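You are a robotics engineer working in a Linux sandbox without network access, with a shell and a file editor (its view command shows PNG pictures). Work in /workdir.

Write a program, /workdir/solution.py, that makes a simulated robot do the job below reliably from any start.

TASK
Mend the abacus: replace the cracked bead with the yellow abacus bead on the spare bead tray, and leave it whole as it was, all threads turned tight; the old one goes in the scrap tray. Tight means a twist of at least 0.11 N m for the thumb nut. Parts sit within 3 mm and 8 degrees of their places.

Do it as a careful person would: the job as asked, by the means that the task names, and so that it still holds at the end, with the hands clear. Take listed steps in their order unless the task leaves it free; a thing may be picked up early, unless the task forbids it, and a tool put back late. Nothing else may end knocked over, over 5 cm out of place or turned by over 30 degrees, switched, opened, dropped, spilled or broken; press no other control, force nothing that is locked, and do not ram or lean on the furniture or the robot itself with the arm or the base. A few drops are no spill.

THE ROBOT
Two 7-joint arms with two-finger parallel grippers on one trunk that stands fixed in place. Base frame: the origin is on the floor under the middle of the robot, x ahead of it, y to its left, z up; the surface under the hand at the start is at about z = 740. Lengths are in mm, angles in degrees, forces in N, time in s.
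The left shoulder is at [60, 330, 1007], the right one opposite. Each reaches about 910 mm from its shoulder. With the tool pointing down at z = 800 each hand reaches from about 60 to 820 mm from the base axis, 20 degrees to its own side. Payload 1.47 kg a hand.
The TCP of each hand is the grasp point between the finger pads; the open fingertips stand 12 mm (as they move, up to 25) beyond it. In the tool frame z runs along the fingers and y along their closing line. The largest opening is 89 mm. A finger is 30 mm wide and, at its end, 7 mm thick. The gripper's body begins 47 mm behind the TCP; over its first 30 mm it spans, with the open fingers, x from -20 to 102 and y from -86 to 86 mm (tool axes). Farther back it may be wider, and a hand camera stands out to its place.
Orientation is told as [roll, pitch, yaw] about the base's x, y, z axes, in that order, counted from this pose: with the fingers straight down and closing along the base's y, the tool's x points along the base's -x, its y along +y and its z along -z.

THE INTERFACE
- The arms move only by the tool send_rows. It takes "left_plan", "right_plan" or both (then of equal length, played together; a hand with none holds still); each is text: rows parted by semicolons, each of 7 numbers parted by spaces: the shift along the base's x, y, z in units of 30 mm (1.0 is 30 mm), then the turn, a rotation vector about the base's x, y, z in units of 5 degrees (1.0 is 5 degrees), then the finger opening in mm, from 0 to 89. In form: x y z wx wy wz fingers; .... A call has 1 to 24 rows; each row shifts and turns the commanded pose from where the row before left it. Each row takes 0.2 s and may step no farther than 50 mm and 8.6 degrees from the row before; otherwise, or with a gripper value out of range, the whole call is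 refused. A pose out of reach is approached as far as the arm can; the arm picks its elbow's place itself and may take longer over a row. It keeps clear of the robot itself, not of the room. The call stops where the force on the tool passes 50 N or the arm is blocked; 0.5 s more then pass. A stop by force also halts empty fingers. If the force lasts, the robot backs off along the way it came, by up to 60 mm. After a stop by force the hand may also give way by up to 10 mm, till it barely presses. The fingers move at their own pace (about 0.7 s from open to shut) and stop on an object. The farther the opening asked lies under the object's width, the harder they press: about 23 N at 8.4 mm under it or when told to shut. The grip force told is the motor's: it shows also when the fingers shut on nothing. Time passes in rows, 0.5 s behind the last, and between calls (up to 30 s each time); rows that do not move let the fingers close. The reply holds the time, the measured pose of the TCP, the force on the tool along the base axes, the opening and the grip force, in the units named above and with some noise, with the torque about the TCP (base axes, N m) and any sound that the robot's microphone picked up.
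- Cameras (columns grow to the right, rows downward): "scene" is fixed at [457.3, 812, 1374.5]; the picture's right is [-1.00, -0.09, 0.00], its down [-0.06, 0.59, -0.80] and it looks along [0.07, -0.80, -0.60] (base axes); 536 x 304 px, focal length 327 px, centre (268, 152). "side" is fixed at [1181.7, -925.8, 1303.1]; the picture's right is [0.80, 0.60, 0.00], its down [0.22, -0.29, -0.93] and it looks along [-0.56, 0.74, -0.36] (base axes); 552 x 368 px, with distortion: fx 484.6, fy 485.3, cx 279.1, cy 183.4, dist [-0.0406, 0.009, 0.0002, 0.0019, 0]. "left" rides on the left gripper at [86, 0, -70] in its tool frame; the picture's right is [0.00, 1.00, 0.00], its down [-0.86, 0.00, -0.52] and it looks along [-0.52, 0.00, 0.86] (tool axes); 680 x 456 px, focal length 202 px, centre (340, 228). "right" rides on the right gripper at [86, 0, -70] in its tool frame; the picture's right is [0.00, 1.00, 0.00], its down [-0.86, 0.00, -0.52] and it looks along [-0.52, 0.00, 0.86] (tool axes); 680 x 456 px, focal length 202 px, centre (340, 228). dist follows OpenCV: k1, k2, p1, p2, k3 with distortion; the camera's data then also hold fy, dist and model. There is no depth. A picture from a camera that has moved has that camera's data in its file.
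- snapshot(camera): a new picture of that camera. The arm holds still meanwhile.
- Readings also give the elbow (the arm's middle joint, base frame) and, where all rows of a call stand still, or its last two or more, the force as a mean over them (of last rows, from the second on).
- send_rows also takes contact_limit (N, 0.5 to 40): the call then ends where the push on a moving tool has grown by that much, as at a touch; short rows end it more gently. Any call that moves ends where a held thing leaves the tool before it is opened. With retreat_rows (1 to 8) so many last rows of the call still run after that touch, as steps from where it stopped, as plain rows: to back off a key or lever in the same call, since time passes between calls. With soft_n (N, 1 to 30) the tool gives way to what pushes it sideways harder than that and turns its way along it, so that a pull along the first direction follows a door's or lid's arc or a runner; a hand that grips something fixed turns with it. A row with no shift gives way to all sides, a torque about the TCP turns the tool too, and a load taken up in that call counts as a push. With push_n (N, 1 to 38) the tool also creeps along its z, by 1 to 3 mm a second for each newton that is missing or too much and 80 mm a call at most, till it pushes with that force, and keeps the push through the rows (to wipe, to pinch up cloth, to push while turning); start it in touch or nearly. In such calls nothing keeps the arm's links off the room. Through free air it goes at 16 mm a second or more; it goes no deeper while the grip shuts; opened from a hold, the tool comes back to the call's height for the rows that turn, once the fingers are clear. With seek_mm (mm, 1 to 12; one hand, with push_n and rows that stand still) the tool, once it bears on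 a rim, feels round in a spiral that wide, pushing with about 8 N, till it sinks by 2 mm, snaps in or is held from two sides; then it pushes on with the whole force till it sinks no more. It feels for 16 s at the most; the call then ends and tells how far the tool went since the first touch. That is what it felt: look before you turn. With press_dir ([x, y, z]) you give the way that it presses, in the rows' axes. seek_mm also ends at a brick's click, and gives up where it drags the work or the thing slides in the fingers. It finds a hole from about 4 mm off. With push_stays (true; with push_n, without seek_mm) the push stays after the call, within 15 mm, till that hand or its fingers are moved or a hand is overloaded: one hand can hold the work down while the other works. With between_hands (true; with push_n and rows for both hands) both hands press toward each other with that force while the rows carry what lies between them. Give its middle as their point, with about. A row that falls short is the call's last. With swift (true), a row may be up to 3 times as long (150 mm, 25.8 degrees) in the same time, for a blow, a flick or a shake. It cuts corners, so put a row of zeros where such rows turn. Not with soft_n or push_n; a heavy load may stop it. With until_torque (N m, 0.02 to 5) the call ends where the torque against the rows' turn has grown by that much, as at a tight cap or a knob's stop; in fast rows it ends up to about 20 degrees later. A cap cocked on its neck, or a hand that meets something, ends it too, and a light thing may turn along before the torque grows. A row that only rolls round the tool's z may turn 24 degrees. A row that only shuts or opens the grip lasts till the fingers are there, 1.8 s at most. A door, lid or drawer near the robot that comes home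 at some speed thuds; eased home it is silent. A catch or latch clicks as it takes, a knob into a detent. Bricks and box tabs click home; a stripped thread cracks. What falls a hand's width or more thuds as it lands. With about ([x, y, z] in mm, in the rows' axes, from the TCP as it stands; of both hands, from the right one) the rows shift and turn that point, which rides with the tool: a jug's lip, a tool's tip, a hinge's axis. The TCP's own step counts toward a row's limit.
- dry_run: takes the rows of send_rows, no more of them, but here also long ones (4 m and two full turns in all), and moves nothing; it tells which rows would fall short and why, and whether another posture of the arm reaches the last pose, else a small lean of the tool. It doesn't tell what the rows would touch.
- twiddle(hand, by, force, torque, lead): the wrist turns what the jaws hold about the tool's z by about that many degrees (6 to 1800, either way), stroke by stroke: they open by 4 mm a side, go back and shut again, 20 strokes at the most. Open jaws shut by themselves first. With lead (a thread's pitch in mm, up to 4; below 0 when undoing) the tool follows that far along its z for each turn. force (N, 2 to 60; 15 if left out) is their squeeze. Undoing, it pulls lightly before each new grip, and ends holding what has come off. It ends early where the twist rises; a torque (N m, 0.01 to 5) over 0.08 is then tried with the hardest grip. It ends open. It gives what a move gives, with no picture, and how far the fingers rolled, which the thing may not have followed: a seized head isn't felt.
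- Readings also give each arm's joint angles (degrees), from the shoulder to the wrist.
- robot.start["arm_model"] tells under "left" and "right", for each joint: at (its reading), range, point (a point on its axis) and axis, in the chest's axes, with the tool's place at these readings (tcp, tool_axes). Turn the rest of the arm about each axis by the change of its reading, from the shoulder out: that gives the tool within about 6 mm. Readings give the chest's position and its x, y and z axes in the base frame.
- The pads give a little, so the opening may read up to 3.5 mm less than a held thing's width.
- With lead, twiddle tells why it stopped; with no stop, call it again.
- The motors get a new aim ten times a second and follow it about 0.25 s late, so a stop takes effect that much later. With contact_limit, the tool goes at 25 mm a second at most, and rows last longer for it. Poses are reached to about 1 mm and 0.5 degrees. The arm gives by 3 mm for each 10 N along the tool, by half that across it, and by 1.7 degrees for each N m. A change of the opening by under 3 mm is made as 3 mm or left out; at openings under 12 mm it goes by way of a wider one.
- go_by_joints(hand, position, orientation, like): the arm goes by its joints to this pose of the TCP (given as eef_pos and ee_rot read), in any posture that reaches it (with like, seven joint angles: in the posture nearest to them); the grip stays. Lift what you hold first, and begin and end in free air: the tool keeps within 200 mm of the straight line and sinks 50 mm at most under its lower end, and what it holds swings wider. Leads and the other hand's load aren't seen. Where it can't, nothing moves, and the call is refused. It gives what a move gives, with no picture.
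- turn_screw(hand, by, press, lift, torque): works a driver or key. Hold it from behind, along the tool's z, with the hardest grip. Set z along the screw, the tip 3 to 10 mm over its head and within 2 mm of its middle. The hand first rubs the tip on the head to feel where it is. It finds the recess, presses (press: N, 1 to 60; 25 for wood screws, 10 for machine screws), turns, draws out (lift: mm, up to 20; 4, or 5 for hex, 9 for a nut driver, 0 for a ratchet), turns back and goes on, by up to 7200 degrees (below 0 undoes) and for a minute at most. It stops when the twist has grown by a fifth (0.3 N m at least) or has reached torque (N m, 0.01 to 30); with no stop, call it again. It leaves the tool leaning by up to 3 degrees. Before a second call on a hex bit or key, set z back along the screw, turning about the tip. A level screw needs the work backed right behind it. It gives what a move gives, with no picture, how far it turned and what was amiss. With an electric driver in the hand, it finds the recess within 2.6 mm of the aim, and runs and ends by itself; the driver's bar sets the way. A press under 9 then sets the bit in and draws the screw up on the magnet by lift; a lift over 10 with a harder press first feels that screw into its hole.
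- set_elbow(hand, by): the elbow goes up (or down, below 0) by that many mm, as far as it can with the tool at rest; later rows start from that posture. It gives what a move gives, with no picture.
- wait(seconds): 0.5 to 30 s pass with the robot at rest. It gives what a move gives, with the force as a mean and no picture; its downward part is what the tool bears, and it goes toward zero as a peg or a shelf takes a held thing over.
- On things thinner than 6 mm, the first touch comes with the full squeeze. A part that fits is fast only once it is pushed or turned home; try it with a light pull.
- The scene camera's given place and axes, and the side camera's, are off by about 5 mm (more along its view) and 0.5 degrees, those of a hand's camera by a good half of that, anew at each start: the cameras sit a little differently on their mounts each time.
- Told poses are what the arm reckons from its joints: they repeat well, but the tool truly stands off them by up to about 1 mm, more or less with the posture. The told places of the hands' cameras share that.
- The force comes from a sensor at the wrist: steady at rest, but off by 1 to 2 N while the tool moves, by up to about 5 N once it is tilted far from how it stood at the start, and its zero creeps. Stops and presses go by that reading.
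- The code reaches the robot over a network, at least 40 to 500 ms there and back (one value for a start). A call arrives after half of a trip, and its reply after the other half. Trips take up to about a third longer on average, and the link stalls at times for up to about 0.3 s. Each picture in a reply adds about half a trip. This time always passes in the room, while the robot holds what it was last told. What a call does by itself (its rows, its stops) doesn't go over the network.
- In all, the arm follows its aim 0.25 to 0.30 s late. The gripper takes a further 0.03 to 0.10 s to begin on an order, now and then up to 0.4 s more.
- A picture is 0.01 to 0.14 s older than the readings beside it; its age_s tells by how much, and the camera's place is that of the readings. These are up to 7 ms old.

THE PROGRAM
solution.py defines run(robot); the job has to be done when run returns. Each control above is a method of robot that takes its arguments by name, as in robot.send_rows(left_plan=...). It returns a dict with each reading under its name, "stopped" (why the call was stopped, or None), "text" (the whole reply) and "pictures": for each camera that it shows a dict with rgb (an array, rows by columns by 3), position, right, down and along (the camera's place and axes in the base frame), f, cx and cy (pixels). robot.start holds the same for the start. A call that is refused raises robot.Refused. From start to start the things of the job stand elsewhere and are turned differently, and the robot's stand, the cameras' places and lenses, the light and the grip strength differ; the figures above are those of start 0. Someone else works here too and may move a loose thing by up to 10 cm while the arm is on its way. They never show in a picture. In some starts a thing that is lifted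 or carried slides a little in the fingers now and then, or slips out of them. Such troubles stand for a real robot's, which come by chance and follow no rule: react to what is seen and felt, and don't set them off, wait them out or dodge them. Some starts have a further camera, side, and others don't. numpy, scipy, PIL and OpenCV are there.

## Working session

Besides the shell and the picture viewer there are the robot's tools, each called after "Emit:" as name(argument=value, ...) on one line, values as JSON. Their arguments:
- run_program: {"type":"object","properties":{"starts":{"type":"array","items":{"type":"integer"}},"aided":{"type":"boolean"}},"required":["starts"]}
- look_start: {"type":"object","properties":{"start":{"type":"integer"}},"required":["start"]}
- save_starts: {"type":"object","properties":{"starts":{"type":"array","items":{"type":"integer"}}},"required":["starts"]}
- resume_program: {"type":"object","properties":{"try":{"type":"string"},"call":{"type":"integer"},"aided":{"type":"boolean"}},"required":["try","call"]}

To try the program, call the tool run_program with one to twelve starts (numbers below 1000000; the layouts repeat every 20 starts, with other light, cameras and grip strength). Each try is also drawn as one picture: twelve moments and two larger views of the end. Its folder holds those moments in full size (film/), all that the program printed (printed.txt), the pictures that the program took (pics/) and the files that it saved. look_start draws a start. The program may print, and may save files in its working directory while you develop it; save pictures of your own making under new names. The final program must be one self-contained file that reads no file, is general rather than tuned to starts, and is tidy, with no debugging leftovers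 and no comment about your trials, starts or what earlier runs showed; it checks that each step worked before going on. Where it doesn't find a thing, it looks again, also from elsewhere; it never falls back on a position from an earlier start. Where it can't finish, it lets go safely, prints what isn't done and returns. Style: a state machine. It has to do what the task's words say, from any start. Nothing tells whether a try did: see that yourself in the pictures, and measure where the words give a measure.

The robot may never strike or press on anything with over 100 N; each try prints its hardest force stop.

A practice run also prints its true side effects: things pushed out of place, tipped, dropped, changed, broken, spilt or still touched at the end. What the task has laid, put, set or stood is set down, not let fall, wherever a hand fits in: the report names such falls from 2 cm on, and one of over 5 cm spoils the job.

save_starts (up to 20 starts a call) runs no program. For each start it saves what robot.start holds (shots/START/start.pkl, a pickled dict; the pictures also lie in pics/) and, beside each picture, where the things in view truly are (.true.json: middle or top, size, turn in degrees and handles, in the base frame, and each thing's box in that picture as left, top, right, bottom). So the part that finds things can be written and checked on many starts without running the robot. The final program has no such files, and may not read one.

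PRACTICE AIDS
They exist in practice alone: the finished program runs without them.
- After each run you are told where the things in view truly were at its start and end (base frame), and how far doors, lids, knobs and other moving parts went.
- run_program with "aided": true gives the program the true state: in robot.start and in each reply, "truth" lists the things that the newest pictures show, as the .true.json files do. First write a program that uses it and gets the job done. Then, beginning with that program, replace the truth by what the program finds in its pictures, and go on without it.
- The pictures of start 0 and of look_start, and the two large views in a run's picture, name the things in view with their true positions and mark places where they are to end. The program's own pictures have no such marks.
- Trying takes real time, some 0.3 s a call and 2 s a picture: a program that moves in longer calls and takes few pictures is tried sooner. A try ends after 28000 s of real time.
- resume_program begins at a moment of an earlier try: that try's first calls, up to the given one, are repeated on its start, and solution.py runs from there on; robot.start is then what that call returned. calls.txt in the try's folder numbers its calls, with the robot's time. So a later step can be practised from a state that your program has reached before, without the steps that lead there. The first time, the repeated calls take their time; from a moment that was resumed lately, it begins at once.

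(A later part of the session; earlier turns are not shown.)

Emit:
run_program(starts=[40,41,42,43,44,46,47,50,53,54,55,58], aided=true)

```text
start 40: the program ran to its end; ended at 834 s after 579 calls; force stops 0; side effects: none; picture: runs/012_start40/film.png
truly, at the start (base frame, mm): abacus base middle [633.0, -12.0, 830.0], turned -112.0 degrees; blue abacus bead middle [652.0, 34.0, 773.0], turned -112.0 degrees; blue abacus bead middle [652.0, 34.0, 791.0], turned -112.0 degrees; blue abacus bead middle [652.0, 34.0, 809.0], turned -112.0 degrees; blue abacus bead middle [652.0, 34.0, 827.0], turned -112.0 degrees; yellow abacus bead middle [633.0, -12.0, 773.0], turned -112.0 degrees; yellow abacus bead middle [633.0, -12.0, 791.0], turned -112.0 degrees; yellow abacus bead middle [633.0, -12.0, 809.0], turned -112.0 degrees; yellow abacus bead middle [624.0, 404.0, 753.0], turned -104.0 degrees; green abacus bead middle [614.0, -58.0, 773.0], turned -112.0 degrees; green abacus bead middle [614.0, -58.0, 791.0], turned -112.0 degrees; green abacus bead middle [614.0, -58.0, 809.0], turned -112.0 degrees; green abacus bead middle [614.0, -58.0, 827.0], turned -112.0 degrees; abacus beam middle [633.0, -12.0, 860.0], turned -112.0 degrees; red abacus bead middle [652.0, 34.0, 875.0], turned -112.0 degrees; red abacus bead middle [633.0, -12.0, 875.0], turned -112.0 degrees
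truly, at the end (base frame, mm): abacus base middle [635.0, -11.0, 830.0], turned -117.0 degrees; blue abacus bead middle [658.0, 34.0, 773.0], turned -117.0 degrees; blue abacus bead middle [658.0, 34.0, 791.0], turned -117.0 degrees; blue abacus bead middle [658.0, 34.0, 809.0], turned -117.0 degrees; blue abacus bead middle [658.0, 34.0, 827.0], turned -117.0 degrees; yellow abacus bead middle [635.0, -11.0, 773.0], turned -117.0 degrees; yellow abacus bead middle [635.0, -11.0, 791.0], turned -117.0 degrees; yellow abacus bead middle [635.0, -11.0, 809.0], turned -117.0 degrees; yellow abacus bead middle [636.0, -10.0, 827.0], turned -134.0 degrees; green abacus bead middle [613.0, -55.0, 773.0], turned -117.0 degrees; green abacus bead middle [613.0, -55.0, 791.0], turned -117.0 degrees; green abacus bead middle [613.0, -55.0, 809.0], turned -117.0 degrees; green abacus bead middle [613.0, -55.0, 827.0], turned -117.0 degrees; abacus beam middle [635.0, -11.0, 860.0], turned -116.0 degrees; red abacus bead middle [657.0, 34.0, 875.0], turned -117.0 degrees; red abacus bead middle [635.0, -10.0, 875.0], turned -117.0 degrees
[267] pick_up:beam pick_up: the beam has moved
[434] put_on:thumb nut put_on: the thumb nut stopped 3 mm short
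[536] screw_down:thumb nut screw_down: the left arm fell short
[556] screw_down:thumb nut screw_down: the left arm did not get there: out of reach
[579] check:thumb nut The abacus is mended: the spare bead is on, the nut is tight and the cracked bead is in the scrap tray.
calls 579 clock 834.0 wall 3043

start 41: the program ran to its end; ended at 769 s after 522 calls; force stops 0; side effects: none; picture: runs/012_start41/film.png
truly, at the start (base frame, mm): abacus base middle [586.0, 15.0, 830.0], turned -63.0 degrees; blue abacus bead middle [564.0, 59.0, 773.0], turned -63.0 degrees; blue abacus bead middle [564.0, 59.0, 791.0], turned -63.0 degrees; blue abacus bead middle [564.0, 59.0, 809.0], turned -63.0 degrees; blue abacus bead middle [564.0, 59.0, 827.0], turned -63.0 degrees; yellow abacus bead middle [586.0, 15.0, 773.0], turned -63.0 degrees; yellow abacus bead middle [586.0, 15.0, 791.0], turned -63.0 degrees; yellow abacus bead middle [586.0, 15.0, 809.0], turned -63.0 degrees; yellow abacus bead middle [644.0, 393.0, 753.0], turned -80.0 degrees; green abacus bead middle [609.0, -30.0, 773.0], turned -63.0 degrees; green abacus bead middle [609.0, -30.0, 791.0], turned -63.0 degrees; green abacus bead middle [609.0, -30.0, 809.0], turned -63.0 degrees; green abacus bead middle [609.0, -30.0, 827.0], turned -63.0 degrees; abacus beam middle [586.0, 15.0, 860.0], turned -63.0 degrees; red abacus bead middle [564.0, 59.0, 875.0], turned -63.0 degrees; red abacus bead middle [586.0, 15.0, 875.0], turned -63.0 degrees
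truly, at the end (base frame, mm): abacus base middle [587.0, 16.0, 830.0], turned -60.0 degrees; blue abacus bead middle [562.0, 59.0, 773.0], turned -60.0 degrees; blue abacus bead middle [562.0, 59.0, 791.0], turned -60.0 degrees; blue abacus bead middle [562.0, 59.0, 809.0], turned -60.0 degrees; blue abacus bead middle [562.0, 59.0, 827.0], turned -60.0 degrees; yellow abacus bead middle [587.0, 16.0, 773.0], turned -60.0 degrees; yellow abacus bead middle [587.0, 16.0, 791.0], turned -60.0 degrees; yellow abacus bead middle [587.0, 16.0, 809.0], turned -60.0 degrees; yellow abacus bead middle [587.0, 15.0, 827.0], turned -44.0 degrees; green abacus bead middle [611.0, -28.0, 773.0], turned -60.0 degrees; green abacus bead middle [611.0, -28.0, 791.0], turned -60.0 degrees; green abacus bead middle [611.0, -28.0, 809.0], turned -60.0 degrees; green abacus bead middle [611.0, -28.0, 827.0], turned -60.0 degrees; abacus beam middle [587.0, 16.0, 860.0], turned -60.0 degrees; red abacus bead middle [562.0, 59.0, 875.0], turned -60.0 degrees; red abacus bead middle [587.0, 16.0, 875.0], turned -61.0 degrees
[382] pick_up:top rail pick_up: the part slipped out of the fingers
[522] check:thumb nut The abacus is mended: the spare bead is on, the nut is tight and the cracked bead is in the scrap tray.
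calls 522 clock 768.5 wall 2555

start 42: the program ran to its end; ended at 772 s after 475 calls; force stops 0; side effects: none; picture: runs/012_start42/film.png
truly, at the start (base frame, mm): abacus base middle [570.0, -96.0, 830.0], turned -130.0 degrees; blue abacus bead middle [602.0, -58.0, 773.0], turned -130.0 degrees; blue abacus bead middle [602.0, -58.0, 791.0], turned -130.0 degrees; blue abacus bead middle [602.0, -58.0, 809.0], turned -130.0 degrees; blue abacus bead middle [602.0, -58.0, 827.0], turned -130.0 degrees; yellow abacus bead middle [570.0, -96.0, 773.0], turned -130.0 degrees; yellow abacus bead middle [570.0, -96.0, 791.0], turned -130.0 degrees; yellow abacus bead middle [570.0, -96.0, 809.0], turned -130.0 degrees; yellow abacus bead middle [617.0, 203.0, 753.0], turned -98.0 degrees; green abacus bead middle [537.0, -134.0, 773.0], turned -130.0 degrees; green abacus bead middle [537.0, -134.0, 791.0], turned -130.0 degrees; green abacus bead middle [537.0, -134.0, 809.0], turned -130.0 degrees; green abacus bead middle [537.0, -134.0, 827.0], turned -130.0 degrees; abacus beam middle [570.0, -96.0, 860.0], turned -130.0 degrees; red abacus bead middle [602.0, -58.0, 875.0], turned -130.0 degrees; red abacus bead middle [570.0, -96.0, 875.0], turned -130.0 degrees
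truly, at the end (base frame, mm): abacus base middle [570.0, -96.0, 830.0], turned -130.0 degrees; blue abacus bead middle [602.0, -58.0, 773.0], turned -130.0 degrees; blue abacus bead middle [602.0, -58.0, 791.0], turned -130.0 degrees; blue abacus bead middle [602.0, -58.0, 809.0], turned -130.0 degrees; blue abacus bead middle [603.0, -58.0, 827.0], turned -131.0 degrees; yellow abacus bead middle [570.0, -96.0, 773.0], turned -130.0 degrees; yellow abacus bead middle [570.0, -96.0, 791.0], turned -130.0 degrees; yellow abacus bead middle [570.0, -96.0, 809.0], turned -130.0 degrees; yellow abacus bead middle [617.0, 203.0, 753.0], turned -98.0 degrees; green abacus bead middle [538.0, -134.0, 773.0], turned -130.0 degrees; green abacus bead middle [538.0, -134.0, 791.0], turned -130.0 degrees; green abacus bead middle [538.0, -134.0, 809.0], turned -130.0 degrees; green abacus bead middle [538.0, -134.0, 827.0], turned -130.0 degrees; abacus beam middle [707.0, 102.0, 746.0], turned -165.0 degrees; red abacus bead middle [672.0, 342.0, 761.0], turned -180.0 degrees; red abacus bead middle [625.0, 342.0, 761.0], turned 180.0 degrees
[249] scrap:cracked bead scrap: the cracked bead is not to be seen in the scrap tray
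[281] scrap:cracked bead scrap: the cracked bead is not to be seen in the scrap tray
[314] scrap:cracked bead scrap: the cracked bead is not to be seen in the scrap tray
[346] scrap:cracked bead scrap: the cracked bead is not to be seen in the scrap tray
[377] scrap:cracked bead scrap: the cracked bead is not to be seen in the scrap tray
[411] scrap:cracked bead scrap: the cracked bead is not to be seen in the scrap tray
[442] scrap:cracked bead scrap: the cracked bead is not to be seen in the scrap tray
[475] recover:cracked bead Not done: the thumb nut is not in its place; the top rail is not in its place; the first red bead is not in its place; the second red bead is not in its place; the third 
calls 475 clock 772.1 wall 1762

start 43: the program ran to its end; ended at 902 s after 598 calls; force stops 0; side effects: none; picture: runs/012_start43/film.png
truly, at the start (base frame, mm): abacus base middle [720.0, 97.0, 830.0], turned -93.0 degrees; blue abacus bead middle [722.0, 147.0, 773.0], turned -93.0 degrees; blue abacus bead middle [722.0, 147.0, 791.0], turned -93.0 degrees; blue abacus bead middle [722.0, 147.0, 809.0], turned -93.0 degrees; blue abacus bead middle [722.0, 147.0, 827.0], turned -93.0 degrees; yellow abacus bead middle [720.0, 97.0, 773.0], turned -93.0 degrees; yellow abacus bead middle [720.0, 97.0, 791.0], turned -93.0 degrees; yellow abacus bead middle [720.0, 97.0, 809.0], turned -93.0 degrees; yellow abacus bead middle [593.0, 382.0, 753.0], turned -66.0 degrees; green abacus bead middle [717.0, 48.0, 773.0], turned -93.0 degrees; green abacus bead middle [717.0, 48.0, 791.0], turned -93.0 degrees; green abacus bead middle [717.0, 48.0, 809.0], turned -93.0 degrees; green abacus bead middle [717.0, 48.0, 827.0], turned -93.0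 degrees; abacus beam middle [720.0, 97.0, 860.0], turned -93.0 degrees; red abacus bead middle [722.0, 147.0, 875.0], turned -93.0 degrees; red abacus bead middle [720.0, 97.0, 875.0], turned -93.0 degrees
truly, at the end (base frame, mm): abacus base middle [728.0, 98.0, 830.0], turned -94.0 degrees; blue abacus bead middle [732.0, 148.0, 773.0], turned -94.0 degrees; blue abacus bead middle [732.0, 148.0, 791.0], turned -94.0 degrees; blue abacus bead middle [732.0, 148.0, 809.0], turned -94.0 degrees; blue abacus bead middle [732.0, 148.0, 827.0], turned -93.0 degrees; yellow abacus bead middle [728.0, 98.0, 773.0], turned -94.0 degrees; yellow abacus bead middle [729.0, 98.0, 791.0], turned -94.0 degrees; yellow abacus bead middle [729.0, 98.0, 809.0], turned -95.0 degrees; yellow abacus bead middle [729.0, 98.0, 827.0], turned -71.0 degrees; green abacus bead middle [726.0, 49.0, 773.0], turned -95.0 degrees; green abacus bead middle [725.0, 48.0, 791.0], turned -96.0 degrees; green abacus bead middle [725.0, 48.0, 809.0], turned -92.0 degrees; green abacus bead middle [725.0, 48.0, 827.0], turned -93.0 degrees; abacus beam middle [728.0, 99.0, 860.0], turned -94.0 degrees; red abacus bead middle [731.0, 149.0, 875.0], turned -96.0 degrees; red abacus bead middle [728.0, 99.0, 875.0], turned -94.0 degrees
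[34] fetch_closer:thumb nut fetch_closer: the left arm did not get there: out of reach
[524] screw_down:thumb nut screw_down: the left arm did not get there: out of reach
[548] screw_down:thumb nut screw_down: the left arm did not get there: out of reach
[576] put_back:thumb nut put_back: the left arm did not get there: out of reach
[598] check:thumb nut The abacus is mended: the spare bead is on, the nut is tight and the cracked bead is in the scrap tray.
calls 598 clock 901.5 wall 3225

start 44: the program ran to its end; ended at 775 s after 500 calls; force stops 0; side effects: none; picture: runs/012_start44/film.png
truly, at the start (base frame, mm): abacus base middle [548.0, 178.0, 830.0], turned -107.0 degrees; blue abacus bead middle [563.0, 226.0, 773.0], turned -107.0 degrees; blue abacus bead middle [563.0, 226.0, 791.0], turned -107.0 degrees; blue abacus bead middle [563.0, 226.0, 809.0], turned -107.0 degrees; blue abacus bead middle [563.0, 226.0, 827.0], turned -107.0 degrees; yellow abacus bead middle [548.0, 178.0, 773.0], turned -107.0 degrees; yellow abacus bead middle [548.0, 178.0, 791.0], turned -107.0 degrees; yellow abacus bead middle [548.0, 178.0, 809.0], turned -107.0 degrees; yellow abacus bead middle [491.0, 375.0, 753.0], turned -90.0 degrees; green abacus bead middle [534.0, 130.0, 773.0], turned -107.0 degrees; green abacus bead middle [534.0, 130.0, 791.0], turned -107.0 degrees; green abacus bead middle [534.0, 130.0, 809.0], turned -107.0 degrees; green abacus bead middle [534.0, 130.0, 827.0], turned -107.0 degrees; abacus beam middle [548.0, 178.0, 860.0], turned -107.0 degrees; red abacus bead middle [563.0, 226.0, 875.0], turned -107.0 degrees; red abacus bead middle [548.0, 178.0, 875.0], turned -107.0 degrees
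truly, at the end (base frame, mm): abacus base middle [547.0, 179.0, 830.0], turned -106.0 degrees; blue abacus bead middle [561.0, 227.0, 773.0], turned -106.0 degrees; blue abacus bead middle [561.0, 227.0, 791.0], turned -106.0 degrees; blue abacus bead middle [561.0, 227.0, 809.0], turned -106.0 degrees; blue abacus bead middle [561.0, 227.0, 827.0], turned -108.0 degrees; yellow abacus bead middle [547.0, 179.0, 773.0], turned -106.0 degrees; yellow abacus bead middle [547.0, 179.0, 791.0], turned -106.0 degrees; yellow abacus bead middle [547.0, 179.0, 809.0], turned -106.0 degrees; yellow abacus bead middle [547.0, 179.0, 827.0], turned -106.0 degrees; green abacus bead middle [533.0, 131.0, 773.0], turned -107.0 degrees; green abacus bead middle [533.0, 131.0, 791.0], turned -106.0 degrees; green abacus bead middle [533.0, 131.0, 809.0], turned -106.0 degrees; green abacus bead middle [533.0, 131.0, 827.0], turned -107.0 degrees; abacus beam middle [547.0, 179.0, 860.0], turned -106.0 degrees; red abacus bead middle [561.0, 227.0, 875.0], turned -106.0 degrees; red abacus bead middle [547.0, 179.0, 875.0], turned -106.0 degrees
[420] put_on:thumb nut put_on: the thumb nut stopped 4 mm short
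[430] put_on:thumb nut put_on: the thumb nut stopped 4 mm short
[500] check:thumb nut The abacus is mended: the spare bead is on, the nut is tight and the cracked bead is in the scrap tray.
calls 500 clock 774.6 wall 2726

start 46: the program ran to its end; ended at 760 s after 506 calls; force stops 0; side effects: none; picture: runs/012_start46/film.png
truly, at the start (base frame, mm): abacus base middle [647.0, 189.0, 830.0], turned -110.0 degrees; blue abacus bead middle [664.0, 236.0, 773.0], turned -110.0 degrees; blue abacus bead middle [664.0, 236.0, 791.0], turned -110.0 degrees; blue abacus bead middle [664.0, 236.0, 809.0], turned -110.0 degrees; blue abacus bead middle [664.0, 236.0, 827.0], turned -110.0 degrees; yellow abacus bead middle [647.0, 189.0, 773.0], turned -110.0 degrees; yellow abacus bead middle [647.0, 189.0, 791.0], turned -110.0 degrees; yellow abacus bead middle [647.0, 189.0, 809.0], turned -110.0 degrees; yellow abacus bead middle [624.0, 431.0, 753.0], turned -111.0 degrees; green abacus bead middle [630.0, 142.0, 773.0], turned -110.0 degrees; green abacus bead middle [630.0, 142.0, 791.0], turned -110.0 degrees; green abacus bead middle [630.0, 142.0, 809.0], turned -110.0 degrees; green abacus bead middle [630.0, 142.0, 827.0], turned -110.0 degrees; abacus beam middle [647.0, 189.0, 860.0], turned -110.0 degrees; red abacus bead middle [664.0, 236.0, 875.0], turned -110.0 degrees; red abacus bead middle [647.0, 189.0, 875.0], turned -110.0 degrees
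truly, at the end (base frame, mm): abacus base middle [645.0, 189.0, 830.0], turned -111.0 degrees; blue abacus bead middle [663.0, 235.0, 773.0], turned -111.0 degrees; blue abacus bead middle [663.0, 235.0, 791.0], turned -111.0 degrees; blue abacus bead middle [663.0, 235.0, 809.0], turned -111.0 degrees; blue abacus bead middle [663.0, 236.0, 827.0], turned -111.0 degrees; yellow abacus bead middle [645.0, 189.0, 773.0], turned -111.0 degrees; yellow abacus bead middle [645.0, 189.0, 791.0], turned -111.0 degrees; yellow abacus bead middle [645.0, 189.0, 809.0], turned -111.0 degrees; yellow abacus bead middle [644.0, 189.0, 827.0], turned -157.0 degrees; green abacus bead middle [627.0, 142.0, 773.0], turned -111.0 degrees; green abacus bead middle [627.0, 142.0, 791.0], turned -111.0 degrees; green abacus bead middle [627.0, 142.0, 809.0], turned -111.0 degrees; green abacus bead middle [627.0, 142.0, 827.0], turned -111.0 degrees; abacus beam middle [645.0, 189.0, 860.0], turned -111.0 degrees; red abacus bead middle [663.0, 235.0, 875.0], turned -111.0 degrees; red abacus bead middle [645.0, 189.0, 875.0], turned -111.0 degrees
[73] park:thumb nut park: go_by_joints was refused: it found no way there; nothing moved
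[73] park:thumb nut park: go_by_joints was refused: it found no way there; nothing moved
[73] park:thumb nut park: go_by_joints was refused: it found no way there; nothing moved
[73] park:thumb nut park: go_by_joints was refused: it found no way there; nothing moved
[73] park:thumb nut park: go_by_joints was refused: it found no way there; nothing moved
[83] park:thumb nut park: the left arm did not get there: out of reach
[87] take_off:top rail take_off: the left arm did not get there: out of reach
[476] screw_down:thumb nut screw_down: the left arm did not get there: out of reach
[501] check:thumb nut The abacus is mended: the spare bead is on, the nut is tight and the cracked bead is in the scrap tray.
calls 501 clock 760.5 wall 2422

start 47: the program ran to its end; ended at 832 s after 538 calls; force stops 0; side effects: none; picture: runs/012_start47/film.png
truly, at the start (base frame, mm): abacus base middle [545.0, -53.0, 830.0], turned -157.0 degrees; blue abacus bead middle [591.0, -34.0, 773.0], turned -157.0 degrees; blue abacus bead middle [591.0, -34.0, 791.0], turned -157.0 degrees; blue abacus bead middle [591.0, -34.0, 809.0], turned -157.0 degrees; blue abacus bead middle [591.0, -34.0, 827.0], turned -157.0 degrees; yellow abacus bead middle [545.0, -53.0, 773.0], turned -157.0 degrees; yellow abacus bead middle [545.0, -53.0, 791.0], turned -157.0 degrees; yellow abacus bead middle [545.0, -53.0, 809.0], turned -157.0 degrees; yellow abacus bead middle [585.0, 300.0, 753.0], turned -76.0 degrees; green abacus bead middle [498.0, -72.0, 773.0], turned -157.0 degrees; green abacus bead middle [498.0, -72.0, 791.0], turned -157.0 degrees; green abacus bead middle [498.0, -72.0, 809.0], turned -157.0 degrees; green abacus bead middle [498.0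, -72.0, 827.0], turned -157.0 degrees; abacus beam middle [545.0, -53.0, 860.0], turned -157.0 degrees; red abacus bead middle [591.0, -34.0, 875.0], turned -157.0 degrees; red abacus bead middle [545.0, -53.0, 875.0], turned -157.0 degrees
truly, at the end (base frame, mm): abacus base middle [544.0, -51.0, 830.0], turned -156.0 degrees; blue abacus bead middle [590.0, -31.0, 773.0], turned -156.0 degrees; blue abacus bead middle [590.0, -31.0, 791.0], turned -156.0 degrees; blue abacus bead middle [590.0, -31.0, 809.0], turned -156.0 degrees; blue abacus bead middle [591.0, -31.0, 827.0], turned -157.0 degrees; yellow abacus bead middle [544.0, -51.0, 773.0], turned -156.0 degrees; yellow abacus bead middle [544.0, -51.0, 791.0], turned -156.0 degrees; yellow abacus bead middle [544.0, -51.0, 809.0], turned -156.0 degrees; yellow abacus bead middle [545.0, -51.0, 827.0], turned -141.0 degrees; green abacus bead middle [499.0, -71.0, 773.0], turned -156.0 degrees; green abacus bead middle [499.0, -71.0, 791.0], turned -156.0 degrees; green abacus bead middle [499.0, -71.0, 809.0], turned -156.0 degrees; green abacus bead middle [498.0, -72.0, 827.0], turned -156.0 degrees; abacus beam middle [545.0, -51.0, 860.0], turned -156.0 degrees; red abacus bead middle [590.0, -31.0, 875.0], turned -156.0 degrees; red abacus bead middle [544.0, -51.0, 875.0], turned -156.0 degrees
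[425] put_on:thumb nut put_on: the thumb nut stopped 4 mm short
[435] put_on:thumb nut put_on: the thumb nut stopped 4 mm short
[498] screw_down:thumb nut screw_down: the left arm did not get there: out of reach
[516] screw_down:thumb nut screw_down: the left arm did not get there: out of reach
[538] check:thumb nut The abacus is mended: the spare bead is on, the nut is tight and the cracked bead is in the scrap tray.
calls 538 clock 831.5 wall 2695

start 50: the program ran to its end; ended at 950 s after 625 calls; force stops 0; side effects: none; picture: runs/012_start50/film.png
truly, at the start (base frame, mm): abacus base middle [492.0, -8.0, 830.0], turned -101.0 degrees; blue abacus bead middle [502.0, 41.0, 773.0], turned -101.0 degrees; blue abacus bead middle [502.0, 41.0, 791.0], turned -101.0 degrees; blue abacus bead middle [502.0, 41.0, 809.0], turned -101.0 degrees; blue abacus bead middle [502.0, 41.0, 827.0], turned -101.0 degrees; yellow abacus bead middle [492.0, -8.0, 773.0], turned -101.0 degrees; yellow abacus bead middle [492.0, -8.0, 791.0], turned -101.0 degrees; yellow abacus bead middle [492.0, -8.0, 809.0], turned -101.0 degrees; yellow abacus bead middle [487.0, 381.0, 753.0], turned -104.0 degrees; green abacus bead middle [482.0, -57.0, 773.0], turned -101.0 degrees; green abacus bead middle [482.0, -57.0, 791.0], turned -101.0 degrees; green abacus bead middle [482.0, -57.0, 809.0], turned -101.0 degrees; green abacus bead middle [482.0, -57.0, 827.0], turned -101.0 degrees; abacus beam middle [492.0, -8.0, 860.0], turned -101.0 degrees; red abacus bead middle [502.0, 41.0, 875.0], turned -101.0 degrees; red abacus bead middle [492.0, -8.0, 875.0], turned -101.0 degrees
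truly, at the end (base frame, mm): abacus base middle [500.0, -11.0, 830.0], turned -106.0 degrees; blue abacus bead middle [514.0, 37.0, 773.0], turned -106.0 degrees; blue abacus bead middle [514.0, 37.0, 791.0], turned -106.0 degrees; blue abacus bead middle [514.0, 37.0, 809.0], turned -106.0 degrees; blue abacus bead middle [514.0, 37.0, 827.0], turned -106.0 degrees; yellow abacus bead middle [500.0, -11.0, 773.0], turned -106.0 degrees; yellow abacus bead middle [500.0, -11.0, 791.0], turned -106.0 degrees; yellow abacus bead middle [500.0, -11.0, 809.0], turned -106.0 degrees; yellow abacus bead middle [500.0, -11.0, 827.0], turned -124.0 degrees; green abacus bead middle [486.0, -59.0, 773.0], turned -106.0 degrees; green abacus bead middle [486.0, -59.0, 791.0], turned -106.0 degrees; green abacus bead middle [486.0, -59.0, 809.0], turned -106.0 degrees; green abacus bead middle [486.0, -59.0, 827.0], turned -106.0 degrees; abacus beam middle [500.0, -11.0, 860.0], turned -106.0 degrees; red abacus bead middle [514.0, 37.0, 875.0], turned -106.0 degrees; red abacus bead middle [500.0, -11.0, 875.0], turned -106.0 degrees
[366] put_on:first red bead put_on: the first red bead stopped 40 mm short
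[546] screw_down:thumb nut screw_down: the left arm did not get there: out of reach
[565] screw_down:thumb nut screw_down: the left arm did not get there: out of reach
[585] screw_down:thumb nut screw_down: the left arm did not get there: out of reach
[603] screw_down:thumb nut screw_down: the left arm did not get there: out of reach
[625] check:thumb nut The abacus is mended: the spare bead is on, the nut is tight and the cracked bead is in the scrap tray.
calls 625 clock 949.9 wall 3703

start 53: the program ran to its end; ended at 788 s after 522 calls; force stops 0; side effects: none; picture: runs/012_start53/film.png
truly, at the start (base frame, mm): abacus base middle [627.0, -65.0, 830.0], turned -62.0 degrees; blue abacus bead middle [603.0, -21.0, 773.0], turned -62.0 degrees; blue abacus bead middle [603.0, -21.0, 791.0], turned -62.0 degrees; blue abacus bead middle [603.0, -21.0, 809.0], turned -62.0 degrees; blue abacus bead middle [603.0, -21.0, 827.0], turned -62.0 degrees; yellow abacus bead middle [627.0, -65.0, 773.0], turned -62.0 degrees; yellow abacus bead middle [627.0, -65.0, 791.0], turned -62.0 degrees; yellow abacus bead middle [627.0, -65.0, 809.0], turned -62.0 degrees; yellow abacus bead middle [700.0, 299.0, 753.0], turned -97.0 degrees; green abacus bead middle [650.0, -109.0, 773.0], turned -62.0 degrees; green abacus bead middle [650.0, -109.0, 791.0], turned -62.0 degrees; green abacus bead middle [650.0, -109.0, 809.0], turned -62.0 degrees; green abacus bead middle [650.0, -109.0, 827.0], turned -62.0 degrees; abacus beam middle [627.0, -65.0, 860.0], turned -62.0 degrees; red abacus bead middle [603.0, -21.0, 875.0], turned -62.0 degrees; red abacus bead middle [627.0, -65.0, 875.0], turned -62.0 degrees
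truly, at the end (base frame, mm): abacus base middle [626.0, -66.0, 830.0], turned -62.0 degrees; blue abacus bead middle [603.0, -22.0, 773.0], turned -62.0 degrees; blue abacus bead middle [603.0, -22.0, 791.0], turned -62.0 degrees; blue abacus bead middle [603.0, -22.0, 809.0], turned -61.0 degrees; blue abacus bead middle [602.0, -21.0, 827.0], turned -62.0 degrees; yellow abacus bead middle [626.0, -65.0, 773.0], turned -62.0 degrees; yellow abacus bead middle [626.0, -65.0, 791.0], turned -62.0 degrees; yellow abacus bead middle [626.0, -65.0, 809.0], turned -62.0 degrees; yellow abacus bead middle [626.0, -66.0, 827.0], turned -68.0 degrees; green abacus bead middle [650.0, -109.0, 773.0], turned -62.0 degrees; green abacus bead middle [650.0, -109.0, 791.0], turned -62.0 degrees; green abacus bead middle [650.0, -109.0, 809.0], turned -62.0 degrees; green abacus bead middle [650.0, -110.0, 827.0], turned -62.0 degrees; abacus beam middle [627.0, -66.0, 860.0], turned -62.0 degrees; red abacus bead middle [603.0, -22.0, 875.0], turned -62.0 degrees; red abacus bead middle [627.0, -66.0, 875.0], turned -62.0 degrees
[499] screw_down:thumb nut screw_down: the right arm did not get there: out of reach
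[522] check:thumb nut The abacus is mended: the spare bead is on, the nut is tight and the cracked bead is in the scrap tray.
calls 522 clock 788.1 wall 2508

start 54: the program ran to its end; ended at 324 s after 230 calls; force stops 0; side effects: none; picture: runs/012_start54/film.png
truly, at the start (base frame, mm): abacus base middle [405.0, -131.0, 830.0], turned -49.0 degrees; blue abacus bead middle [373.0, -93.0, 773.0], turned -49.0 degrees; blue abacus bead middle [373.0, -93.0, 791.0], turned -49.0 degrees; blue abacus bead middle [373.0, -93.0, 809.0], turned -49.0 degrees; blue abacus bead middle [373.0, -93.0, 827.0], turned -49.0 degrees; yellow abacus bead middle [405.0, -131.0, 773.0], turned -49.0 degrees; yellow abacus bead middle [405.0, -131.0, 791.0], turned -49.0 degrees; yellow abacus bead middle [405.0, -131.0, 809.0], turned -49.0 degrees; yellow abacus bead middle [497.0, 243.0, 753.0], turned -111.0 degrees; green abacus bead middle [438.0, -168.0, 773.0], turned -49.0 degrees; green abacus bead middle [438.0, -168.0, 791.0], turned -49.0 degrees; green abacus bead middle [438.0, -168.0, 809.0], turned -49.0 degrees; green abacus bead middle [438.0, -168.0, 827.0], turned -49.0 degrees; abacus beam middle [405.0, -131.0, 860.0], turned -49.0 degrees; red abacus bead middle [373.0, -93.0, 875.0], turned -49.0 degrees; red abacus bead middle [405.0, -131.0, 875.0], turned -49.0 degrees
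truly, at the end (base frame, mm): abacus base middle [407.0, -130.0, 830.0], turned -43.0 degrees; blue abacus bead middle [370.0, -96.0, 773.0], turned -43.0 degrees; blue abacus bead middle [370.0, -96.0, 791.0], turned -43.0 degrees; blue abacus bead middle [370.0, -96.0, 809.0], turned -43.0 degrees; blue abacus bead middle [370.0, -96.0, 827.0], turned -43.0 degrees; yellow abacus bead middle [407.0, -130.0, 773.0], turned -43.0 degrees; yellow abacus bead middle [407.0, -130.0, 791.0], turned -43.0 degrees; yellow abacus bead middle [407.0, -130.0, 809.0], turned -43.0 degrees; yellow abacus bead middle [497.0, 243.0, 753.0], turned -111.0 degrees; green abacus bead middle [443.0, -164.0, 773.0], turned -43.0 degrees; green abacus bead middle [443.0, -164.0, 791.0], turned -43.0 degrees; green abacus bead middle [443.0, -164.0, 809.0], turned -43.0 degrees; green abacus bead middle [443.0, -164.0, 827.0], turned -43.0 degrees; abacus beam middle [526.0, 78.0, 746.0], turned -45.0 degrees; red abacus bead middle [529.0, -56.0, 761.0], turned -45.0 degrees; red abacus bead middle [497.0, -23.0, 761.0], turned -45.0 degrees
[230] pick_up:spare bead pick_up: neither arm reaches there
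[230] pick_up:spare bead pick_up: neither arm reaches there
[230] pick_up:spare bead pick_up: neither arm reaches there
[230] pick_up:spare bead pick_up: neither arm reaches there
[230] pick_up:spare bead pick_up: neither arm reaches there
[230] pick_up:spare bead pick_up: neither arm reaches there
[230] pick_up:spare bead pick_up: neither arm reaches there
[230] recover: Not done: the thumb nut is not in its place; the top rail is not in its place; the first red bead is not in its place; the second red bead is not in its place; the third 
calls 230 clock 324.2 wall 1090

start 55: the program ran to its end; ended at 995 s after 635 calls; force stops 0; side effects: none; picture: runs/012_start55/film.png
truly, at the start (base frame, mm): abacus base middle [626.0, -78.0, 830.0], turned -104.0 degrees; blue abacus bead middle [638.0, -30.0, 773.0], turned -104.0 degrees; blue abacus bead middle [638.0, -30.0, 791.0], turned -104.0 degrees; blue abacus bead middle [638.0, -30.0, 809.0], turned -104.0 degrees; blue abacus bead middle [638.0, -30.0, 827.0], turned -104.0 degrees; yellow abacus bead middle [626.0, -78.0, 773.0], turned -104.0 degrees; yellow abacus bead middle [626.0, -78.0, 791.0], turned -104.0 degrees; yellow abacus bead middle [626.0, -78.0, 809.0], turned -104.0 degrees; yellow abacus bead middle [653.0, 146.0, 753.0], turned -95.0 degrees; green abacus bead middle [614.0, -127.0, 773.0], turned -104.0 degrees; green abacus bead middle [614.0, -127.0, 791.0], turned -104.0 degrees; green abacus bead middle [614.0, -127.0, 809.0], turned -104.0 degrees; green abacus bead middle [614.0, -127.0, 827.0], turned -104.0 degrees; abacus beam middle [626.0, -78.0, 860.0], turned -104.0 degrees; red abacus bead middle [638.0, -30.0, 875.0], turned -104.0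 degrees; red abacus bead middle [626.0, -78.0, 875.0], turned -104.0 degrees
truly, at the end (base frame, mm): abacus base middle [621.0, -71.0, 830.0], turned -114.0 degrees; blue abacus bead middle [641.0, -25.0, 773.0], turned -114.0 degrees; blue abacus bead middle [641.0, -25.0, 791.0], turned -114.0 degrees; blue abacus bead middle [641.0, -25.0, 809.0], turned -114.0 degrees; blue abacus bead middle [641.0, -25.0, 827.0], turned -114.0 degrees; yellow abacus bead middle [621.0, -71.0, 773.0], turned -114.0 degrees; yellow abacus bead middle [621.0, -71.0, 791.0], turned -114.0 degrees; yellow abacus bead middle [621.0, -71.0, 809.0], turned -114.0 degrees; yellow abacus bead middle [621.0, -71.0, 827.0], turned -119.0 degrees; green abacus bead middle [601.0, -117.0, 773.0], turned -114.0 degrees; green abacus bead middle [601.0, -117.0, 791.0], turned -114.0 degrees; green abacus bead middle [601.0, -117.0, 809.0], turned -114.0 degrees; green abacus bead middle [601.0, -117.0, 827.0], turned -114.0 degrees; abacus beam middle [621.0, -71.0, 860.0], turned -114.0 degrees; red abacus bead middle [641.0, -25.0, 875.0], turned -113.0 degrees; red abacus bead middle [621.0, -71.0, 875.0], turned -113.0 degrees
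[331] put_on:third red bead put_on: the third red bead stopped 41 mm short
[370] put_on:second red bead put_on: the second red bead stopped 53 mm short
[411] put_on:first red bead put_on: the first red bead stopped 40 mm short
[484] put_on:thumb nut put_on: the right arm did not get there: out of reach
[488] screw_down:thumb nut screw_down: the right arm did not get there: out of reach
[536] screw_down:thumb nut screw_down: the right arm fell short
[558] screw_down:thumb nut screw_down: the right arm did not get there: out of reach
[576] screw_down:thumb nut screw_down: the right arm did not get there: out of reach
[594] screw_down:thumb nut screw_down: the right arm did not get there: out of reach
[612] screw_down:thumb nut screw_down: the right arm did not get there: out of reach
[635] check:thumb nut The abacus is mended: the spare bead is on, the nut is tight and the cracked bead is in the scrap tray.
calls 635 clock 994.5 wall 3565

start 58: the program ran to its end; ended at 363 s after 243 calls; force stops 0; side effects: none; picture: runs/012_start58/film.png
truly, at the start (base frame, mm): abacus base middle [439.0, -134.0, 830.0], turned -57.0 degrees; blue abacus bead middle [412.0, -92.0, 773.0], turned -57.0 degrees; blue abacus bead middle [412.0, -92.0, 791.0], turned -57.0 degrees; blue abacus bead middle [412.0, -92.0, 809.0], turned -57.0 degrees; blue abacus bead middle [412.0, -92.0, 827.0], turned -57.0 degrees; yellow abacus bead middle [439.0, -134.0, 773.0], turned -57.0 degrees; yellow abacus bead middle [439.0, -134.0, 791.0], turned -57.0 degrees; yellow abacus bead middle [439.0, -134.0, 809.0], turned -57.0 degrees; yellow abacus bead middle [444.0, 282.0, 753.0], turned -96.0 degrees; green abacus bead middle [466.0, -176.0, 773.0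], turned -57.0 degrees; green abacus bead middle [466.0, -176.0, 791.0], turned -57.0 degrees; green abacus bead middle [466.0, -176.0, 809.0], turned -57.0 degrees; green abacus bead middle [466.0, -176.0, 827.0], turned -57.0 degrees; abacus beam middle [439.0, -134.0, 860.0], turned -57.0 degrees; red abacus bead middle [412.0, -92.0, 875.0], turned -57.0 degrees; red abacus bead middle [439.0, -134.0, 875.0], turned -57.0 degrees
truly, at the end (base frame, mm): abacus base middle [440.0, -133.0, 830.0], turned -55.0 degrees; blue abacus bead middle [412.0, -92.0, 773.0], turned -55.0 degrees; blue abacus bead middle [412.0, -92.0, 791.0], turned -55.0 degrees; blue abacus bead middle [412.0, -92.0, 809.0], turned -55.0 degrees; blue abacus bead middle [412.0, -92.0, 827.0], turned -55.0 degrees; yellow abacus bead middle [440.0, -133.0, 773.0], turned -55.0 degrees; yellow abacus bead middle [440.0, -133.0, 791.0], turned -55.0 degrees; yellow abacus bead middle [440.0, -133.0, 809.0], turned -55.0 degrees; yellow abacus bead middle [444.0, 282.0, 753.0], turned -96.0 degrees; green abacus bead middle [469.0, -175.0, 773.0], turned -55.0 degrees; green abacus bead middle [469.0, -175.0, 791.0], turned -55.0 degrees; green abacus bead middle [469.0, -175.0, 809.0], turned -55.0 degrees; green abacus bead middle [468.0, -174.0, 827.0], turned -55.0 degrees; abacus beam middle [514.0, 138.0, 746.0], turned -15.0 degrees; red abacus bead middle [574.0, -81.0, 761.0], turned -60.0 degrees; red abacus bead middle [550.0, -40.0, 761.0], turned -60.0 degrees
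[213] take_off:cracked bead take_off: the part slipped out of the fingers
[243] pick_up:spare bead pick_up: neither arm reaches there
[243] pick_up:spare bead pick_up: neither arm reaches there
[243] pick_up:spare bead pick_up: neither arm reaches there
[243] pick_up:spare bead pick_up: neither arm reaches there
[243] pick_up:spare bead pick_up: neither arm reaches there
[243] pick_up:spare bead pick_up: neither arm reaches there
[243] pick_up:spare bead pick_up: neither arm reaches there
[243] recover: Not done: the thumb nut is not in its place; the top rail is not in its place; the first red bead is not in its place; the second red bead is not in its place; the third 
calls 243 clock 363.1 wall 1160
```

```bash
cd /workdir && awk '/== put_on:thumb nut/{p=1} p' runs/012_start50/notes.txt | cut -c1-170 | head -150
```

```text
[424 658s] == put_on:thumb nut left wall 1827
[428 665s]    measure_held [-1.   0.3 27. ] [-0.   0.1 -0. ] bite 23 s0.62
[428 665s]    measure_abacus True [493.1 -10.5 739.2] -11.7 s0.83
[430 666s]    measure_held [-1.1 -0.2 26.7] [-0.   0.1 -0. ] bite 23 s0.82
[430 666s]    measure_abacus True [492.5 -10.2 739.2] -11.7 s0.84
[432 669s]    feel False to [492.2  -9.1 946.4] at [492.2  -9.3 946.2] F[-0.3  0.2  0. ]
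[433 671s]    feel True to [492.2  -9.1 934.4] at [492.1  -9.2 945.3] F[-0.5  0.4  0.1]
[433 671s]    lower_onto off [-0.1 -0.1  2.9] F[-0.5  0.4  0.1]
[434 675s]    roll -300 False at [492.   -8.8 941.4] hd -188 F[-0.1  0.5  2.9] Tz 0.00
[436 678s]    feel False to [492.   -8.8 963.4] at [492.3  -9.  962.5] F[-0.3  0.   0.2]
[438 679s]    measure_abacus True [492.8  -9.9 739.1] -11.8 s0.85
[438 679s]    height_over_seat ('thumb nut', -0.5)
[438 679s] == screw_down:thumb nut left wall 1916
[441 688s]    measure_abacus True [492.7  -9.8 739.1] -11.8 s0.86
[443 690s]    measure_abacus True [493.1 -10.1 738.8] -11.8 s0.86
[445 693s]    feel False to [493.1 -10.1 945.7] at [493.2 -10.8 945.9] F[0.1 0.  0.5]
[446 693s]    measure_abacus True [493.1 -10.2 738.8] -11.8 s0.86
[448 699s]    roll -300 True at [494.4  -7.6 945.3] hd -45 F[-1.   1.1  1.2] Tz -0.03
[450 701s]    roll 30 False at [494.8  -8.5 946.6] hd -15 F[0.  0.4 0.2] Tz -0.01
[452 703s]    roll -2 False at [494.7  -8.6 946.4] hd -17 F[-1.5  1.3  3.5] Tz -0.01
[453 704s]    roll -2 False at [494.7  -8.6 946.4] hd -19 F[-2.   1.5  5.1] Tz 0.00
[454 705s]    roll -2 False at [494.8  -8.6 946.4] hd -21 F[-1.8  1.4  5.2] Tz 0.00
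[455 706s]    roll -2 False at [494.8  -8.6 946.4] hd -23 F[-1.8  1.7  5.1] Tz 0.00
[456 707s]    roll -2 False at [494.8  -8.5 946.4] hd -25 F[-1.7  1.6  4.9] Tz 0.00
[457 708s]    roll -2 False at [494.8  -8.5 946.4] hd -27 F[-1.9  1.4  4.9] Tz 0.00
[458 709s]    roll -2 False at [494.7  -8.4 946.4] hd -29 F[-1.9  1.4  4.9] Tz -0.01
[459 710s]    roll -2 False at [494.7  -8.4 946.4] hd -31 F[-1.8  1.3  5.3] Tz 0.00
[460 711s]    roll -2 False at [495.2  -8.5 946.4] hd -33 F[-2.   1.6  5.6] Tz 0.00
[461 712s]    roll -2 False at [495.3  -8.4 946.4] hd -35 F[-2.3  1.7  5.4] Tz 0.00
[462 713s]    roll -2 False at [494.9  -8.3 946.3] hd -37 F[-0.7  1.2  3.4] Tz -0.01
[463 714s]    roll -2 False at [495.   -8.3 946.3] hd -39 F[-2.   1.8  5.3] Tz 0.00
[464 715s]    roll -2 False at [495.   -8.2 946.3] hd -41 F[-1.9  2.   5.3] Tz 0.00
[465 716s]    roll -2 False at [495.   -8.2 946.3] hd -43 F[-1.7  1.1  3.4] Tz 0.00
[466 717s]    roll -2 False at [495.   -8.2 946.3] hd -45 F[-2.2  1.3  5.5] Tz 0.00
[467 718s]    roll -2 False at [495.   -8.1 946.3] hd -47 F[-1.7  1.3  5.3] Tz -0.01
[469 722s]    roll 159 False at [494.8  -7.9 943.7] hd 112 F[-0.1  0.4  0.2] Tz -0.02
[471 728s]    roll -300 False at [494.3  -8.6 943. ] hd -188 F[ 1.3 -1.   2.3] Tz -0.04
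[473 732s]    roll 300 False at [494.3  -8.3 945.3] hd 112 F[0.  0.1 0. ] Tz -0.02
[475 739s]    roll -300 False at [494.3  -8.6 944.6] hd -188 F[ 0.9 -2.4  2.1] Tz 0.00
[477 744s]    roll 300 False at [495.   -7.8 944.5] hd 112 F[-0.3  0.1  0.1] Tz -0.02
[479 748s]    roll -300 True at [495.3  -8.4 944.2] hd 22 F[1.1 0.6 0.6] Tz -0.03
[481 750s]    roll -30 False at [495.7  -7.9 944.8] hd -8 F[-0.1  0.4  0.1] Tz -0.02
[483 752s]    roll -2 False at [494.6  -8.7 944.5] hd -10 F[-2.  -1.1  2.6] Tz -0.01
[484 753s]    roll -2 False at [495.   -8.7 944.5] hd -12 F[-2.7 -0.8  4.5] Tz -0.02
[485 754s]    roll -2 False at [494.7  -8.6 944.5] hd -14 F[-2.3 -0.9  4.7] Tz 0.00
[486 755s]    roll -2 False at [495.   -8.7 944.5] hd -16 F[-3.  -0.8  4.7] Tz -0.01
[487 756s]    roll -2 False at [495.   -8.7 944.5] hd -18 F[-2.6  0.9  5. ] Tz 0.01
[488 757s]    roll -2 False at [495.2  -8.6 944.6] hd -20 F[-2.8  1.1  5.3] Tz 0.00
[489 758s]    roll -2 False at [494.9  -8.5 944.5] hd -22 F[-2.6 -0.4  4.7] Tz -0.01
[490 759s]    roll -2 False at [495.4  -8.6 944.6] hd -24 F[-2.7  0.8  4.6] Tz 0.00
[491 760s]    roll -2 False at [495.4  -8.6 944.6] hd -26 F[-2.5  0.4  4.6] Tz 0.00
[492 761s]    roll -2 False at [495.2  -8.4 944.6] hd -28 F[-2.6 -1.   4.5] Tz -0.01
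[493 762s]    roll -2 False at [495.6  -8.6 944.6] hd -30 F[-2.1 -0.8  4.1] Tz -0.01
[494 763s]    roll -2 False at [495.5  -8.5 944.6] hd -32 F[-2.7  1.   6.4] Tz 0.00
[495 764s]    roll -2 False at [495.6  -8.5 944.6] hd -34 F[-2.6  0.9  4.9] Tz 0.00
[496 765s]    roll -2 False at [495.8  -8.5 944.9] hd -36 F[-2.5  0.6  4.7] Tz -0.01
[497 766s]    roll -2 False at [495.7  -8.5 944.9] hd -38 F[-2.4  0.9  4.8] Tz 0.00
[498 767s]    roll -2 False at [495.8  -8.4 944.9] hd -40 F[-2.5  0.5  4.6] Tz 0.00
[500 770s]    roll 152 False at [495.1  -8.2 940.8] hd 112 F[-0.3  0.3  0.1] Tz -0.02
[502 776s]    roll -300 True at [494.5  -9.5 939.8] hd -140 F[ 0.2 -0.1  0.8] Tz -0.02
[504 780s]    roll 120 False at [494.6  -9.2 943.5] hd -20 F[0.  0.2 0.3] Tz -0.02
[506 782s]    roll -2 False at [495.1  -8.7 943.5] hd -21 F[-1.4  4.1  3.4] Tz -0.01
[507 783s]    roll -2 False at [495.2  -8.9 943.6] hd -23 F[-1.4  4.4  3.4] Tz 0.00
[508 784s]    roll -2 False at [495.6  -8.8 943.5] hd -25 F[-0.5  5.2  4.3] Tz 0.00
[509 785s]    roll -2 False at [495.6  -8.8 943.5] hd -28 F[-1.   5.6  4.7] Tz 0.00
[510 786s]    roll -2 False at [495.6  -8.8 943.5] hd -29 F[-0.5  5.5  4.5] Tz 0.00
[511 787s]    roll -2 False at [495.6  -8.8 943.5] hd -31 F[-0.8  5.5  4.5] Tz 0.00
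[512 788s]    roll -2 False at [495.7  -8.8 943.4] hd -33 F[-0.4  5.2  4.4] Tz 0.00
[513 789s]    roll -2 False at [495.7  -8.8 943.4] hd -35 F[-1.3  5.4  6.2] Tz 0.00
[514 790s]    roll -2 False at [495.6  -8.7 943.4] hd -37 F[-0.3  3.1  4. ] Tz 0.00
[515 790s]    roll -2 False at [495.7  -8.8 943.3] hd -39 F[-1.4  5.4  6.3] Tz 0.00
[516 792s]    roll -2 False at [495.6  -8.7 943.3] hd -41 F[1.1 3.1 4. ] Tz 0.00
[517 792s]    roll -2 False at [495.9  -8.8 943.4] hd -43 F[-1.1  5.7  5.8] Tz 0.00
[518 793s]    roll -2 False at [495.9  -8.8 943.3] hd -45 F[-0.7  5.3  4.6] Tz 0.01
[519 794s]    roll -2 False at [496.   -8.9 943.4] hd -47 F[-1.   5.4  5.8] Tz 0.01
[520 795s]    roll -2 False at [495.6  -8.8 943.3] hd -49 F[1.3 3.2 3.4] Tz 0.00
[521 796s]    roll -2 False at [495.9  -8.8 943.3] hd -51 F[-0.6  4.2  4.8] Tz 0.00
[523 800s]    roll 163 False at [495.4  -9.3 939.4] hd 112 F[-0.1  0.4 -0.1] Tz -0.02
[525 807s]    roll -300 False at [494.9  -8.9 938.8] hd -188 F[1.7 1.3 2.4] Tz -0.02
[527 811s]    roll 300 False at [495.2  -9.  943.5] hd 112 F[-0.2  0.1 -0.2] Tz -0.01
[529 818s]    roll -300 False at [495.1  -9.  943.2] hd -188 F[2.1 0.8 2.5] Tz -0.01
[531 823s]    roll 300 False at [494.6  -9.1 941.7] hd 112 F[-0.5  0.1 -0.4] Tz -0.02
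[533 828s]    roll -300 True at [496.3  -9.6 941.5] hd -55 F[1.2 1.3 0.6] Tz -0.10
[535 830s]    roll 60 False at [496.2  -9.7 941.4] hd 5 F[-0.4  0.3  0.3] Tz -0.02
[537 832s]    roll -2 False at [496.2  -9.3 941.5] hd 3 F[-1.9  2.1  2.9] Tz 0.10
[538 834s]    roll -2 False at [496.4  -9.4 941.6] hd 1 F[-2.2  2.1  4.6] Tz 0.13
[539 835s]    roll -2 False at [496.5  -9.4 941.6] hd -1 F[-2.4  1.4  4. ] Tz 0.03
[540 836s]    roll -2 False at [496.9  -9.4 941.8] hd -3 F[-2.7  2.5  5.6] Tz 0.17
[542 838s]    roll -2 False at [496.5  -9.3 941.7] hd -5 F[-2.2  2.4  4.3] Tz 0.20
[545 842s]    feel False to [496.5  -9.3 963.7] at [496.1  -9.4 960.3] F[-0.5  0.3 -0.4]
[546 843s] PRINT screw_down: the left arm did not get there: out of reach
[546 843s] == recover:thumb nut left wall 3283
[547 844s] == screw_down:thumb nut left wall 3284
[549 848s]    measure_abacus True [496.8 -10.8 739.1] -14.4 s0.85
[551 849s]    measure_abacus True [497.2 -10.6 739.2] -14.4 s0.85
[553 853s]    feel False to [497.2 -10.6 940.2] at [497.6 -10.5 940.1] F[-0.3  0.3  0.1]
[554 853s]    measure_abacus True [496.8 -10.8 739. ] -14.5 s0.85
[556 856s]    roll -300 True at [497.1 -11.2 940.3] hd 108 F[-1.  -1.5 -0.1] Tz -0.16
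[558 859s]    roll -120 False at [497.3 -10.4 941.3] hd -12 F[-0.7  0.4  0.1] Tz -0.02
[560 861s]    roll -2 False at [498.5  -9.9 940.7] hd -13 F[1.2 2.1 1.6] Tz 0.02
[561 862s]    roll -2 False at [498.5 -10.  940.7] hd -15 F[-0.2  2.6  4.3] Tz 0.21
[564 867s]    feel False to [498.5 -10.  962.7] at [497.5 -10.8 960.1] F[-0.3  0.2 -0.7]
[565 868s] PRINT screw_down: the left arm did not get there: out of reach
[565 868s] == recover:thumb nut left wall 3389
[566 869s] == screw_down:thumb nut left wall 3391
[568 873s]    measure_abacus True [497.9 -10.6 739.1] -14.8 s0.85
[570 874s]    measure_abacus True [497.4 -11.1 738.9] -14.8 s0.85
[572 878s]    feel False to [497.4 -11.1 939.9] at [497.4 -11.6 940. ] F[-0.5  0.3  0. ]
[573 878s]    measure_abacus True [497.4 -11.3 739. ] -14.8 s0.84
[575 881s]    roll -300 True at [497.7 -11.4 940. ] hd 111 F[ 0.9  0.6 -0.1] Tz -0.24
[577 884s]    roll -120 False at [497.5 -11.4 941.7] hd -9 F[-0.3  0.4 -0.6] Tz -0.02
[579 886s]    roll -2 False at [499.1 -10.1 941.7] hd -11 F[0.5 2.  2.8] Tz 0.25
[581 888s]    roll -2 False at [499.  -10.2 941.7] hd -12 F[0.2 3.6 4.3] Tz 0.17
[584 893s]    feel False to [499.  -10.2 963.7] at [496.9 -11.4 960.6] F[-0.5  0.1 -0.4]
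[585 894s] PRINT screw_down: the left arm did not get there: out of reach
[585 894s] == recover:thumb nut left wall 3511
[586 895s] == screw_down:thumb nut left wall 3512
[588 899s]    measure_abacus True [498.7 -11.2 739.2] -15.5 s0.86
[590 900s]    measure_abacus True [499.  -11.4 738.8] -15.6 s0.86
[592 904s]    feel False to [499.  -11.4 939.8] at [499.  -11.4 939. ] F[-0.4  0.2 -0.3]
[593 904s]    measure_abacus True [499.  -11.6 739. ] -15.6 s0.83
[595 907s]    roll -300 True at [499.  -11.9 939.7] hd 110 F[ 0.6 -0.5 -0.2] Tz -0.30
[597 910s]    roll -120 False at [498.9 -11.6 941.2] hd -10 F[-0.2  0.1 -0.5] Tz -0.02
[599 912s]    roll -2 False at [500.  -10.1 941.1] hd -11 F[-0.7  3.3  2.9] Tz 0.26
[602 917s]    feel False to [500.  -10.1 963.1] at [499.  -11.7 961.8] F[-0.5  0.3 -0.5]
[603 918s] PRINT screw_down: the left arm did not get there: out of reach
[603 918s] == recover:thumb nut left wall 3605
[603 918s] == screw_down:thumb nut left wall 3605
[605 922s]    measure_abacus True [499.7 -11.3 739. ] -16.0 s0.85
[607 924s]    measure_abacus True [499.6 -11.4 738.8] -16.0 s0.85
[609 927s]    feel False to [499.6 -11.4 939.8] at [500.  -11.1 940.4] F[-0.3  0.2 -0.1]
[610 927s]    measure_abacus True [499.7 -11.5 738.9] -16.0 s0.82
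[612 930s]    roll -300 True at [499.8 -11.7 940.5] hd 111 F[-0.4 -0.9 -0.2] Tz -0.27
[614 933s]    roll -120 False at [500.  -10.9 941.3] hd -9 F[-0.3 -0.1 -0.3] Tz -0.01
[616 935s]    roll -2 False at [500.3 -10.9 941.5] hd -10 F[0.  3.3 2.9] Tz 0.20
[619 939s]    feel False to [500.3 -10.9 963.5] at [499.4 -11.4 961.1] F[-0.8  0.1 -0.2]
[621 940s]    measure_abacus True [500.1 -11.8 739.2] -16.4 s0.82
[621 940s]    height_over_seat ('thumb nut', 0.0)
[621 940s] == check:thumb nut left wall 3693
[623 943s]    sight_scrap_tray [ 517.5 -264.2  740. ]
[623 943s]    refine cracked bead [ 517.6 -265.1  744. ] 0.0 s0.75
[625 950s] PRINT The abacus is mended: the spare bead is on, the nut is tight and the cracked bead is in the scrap tray.
```

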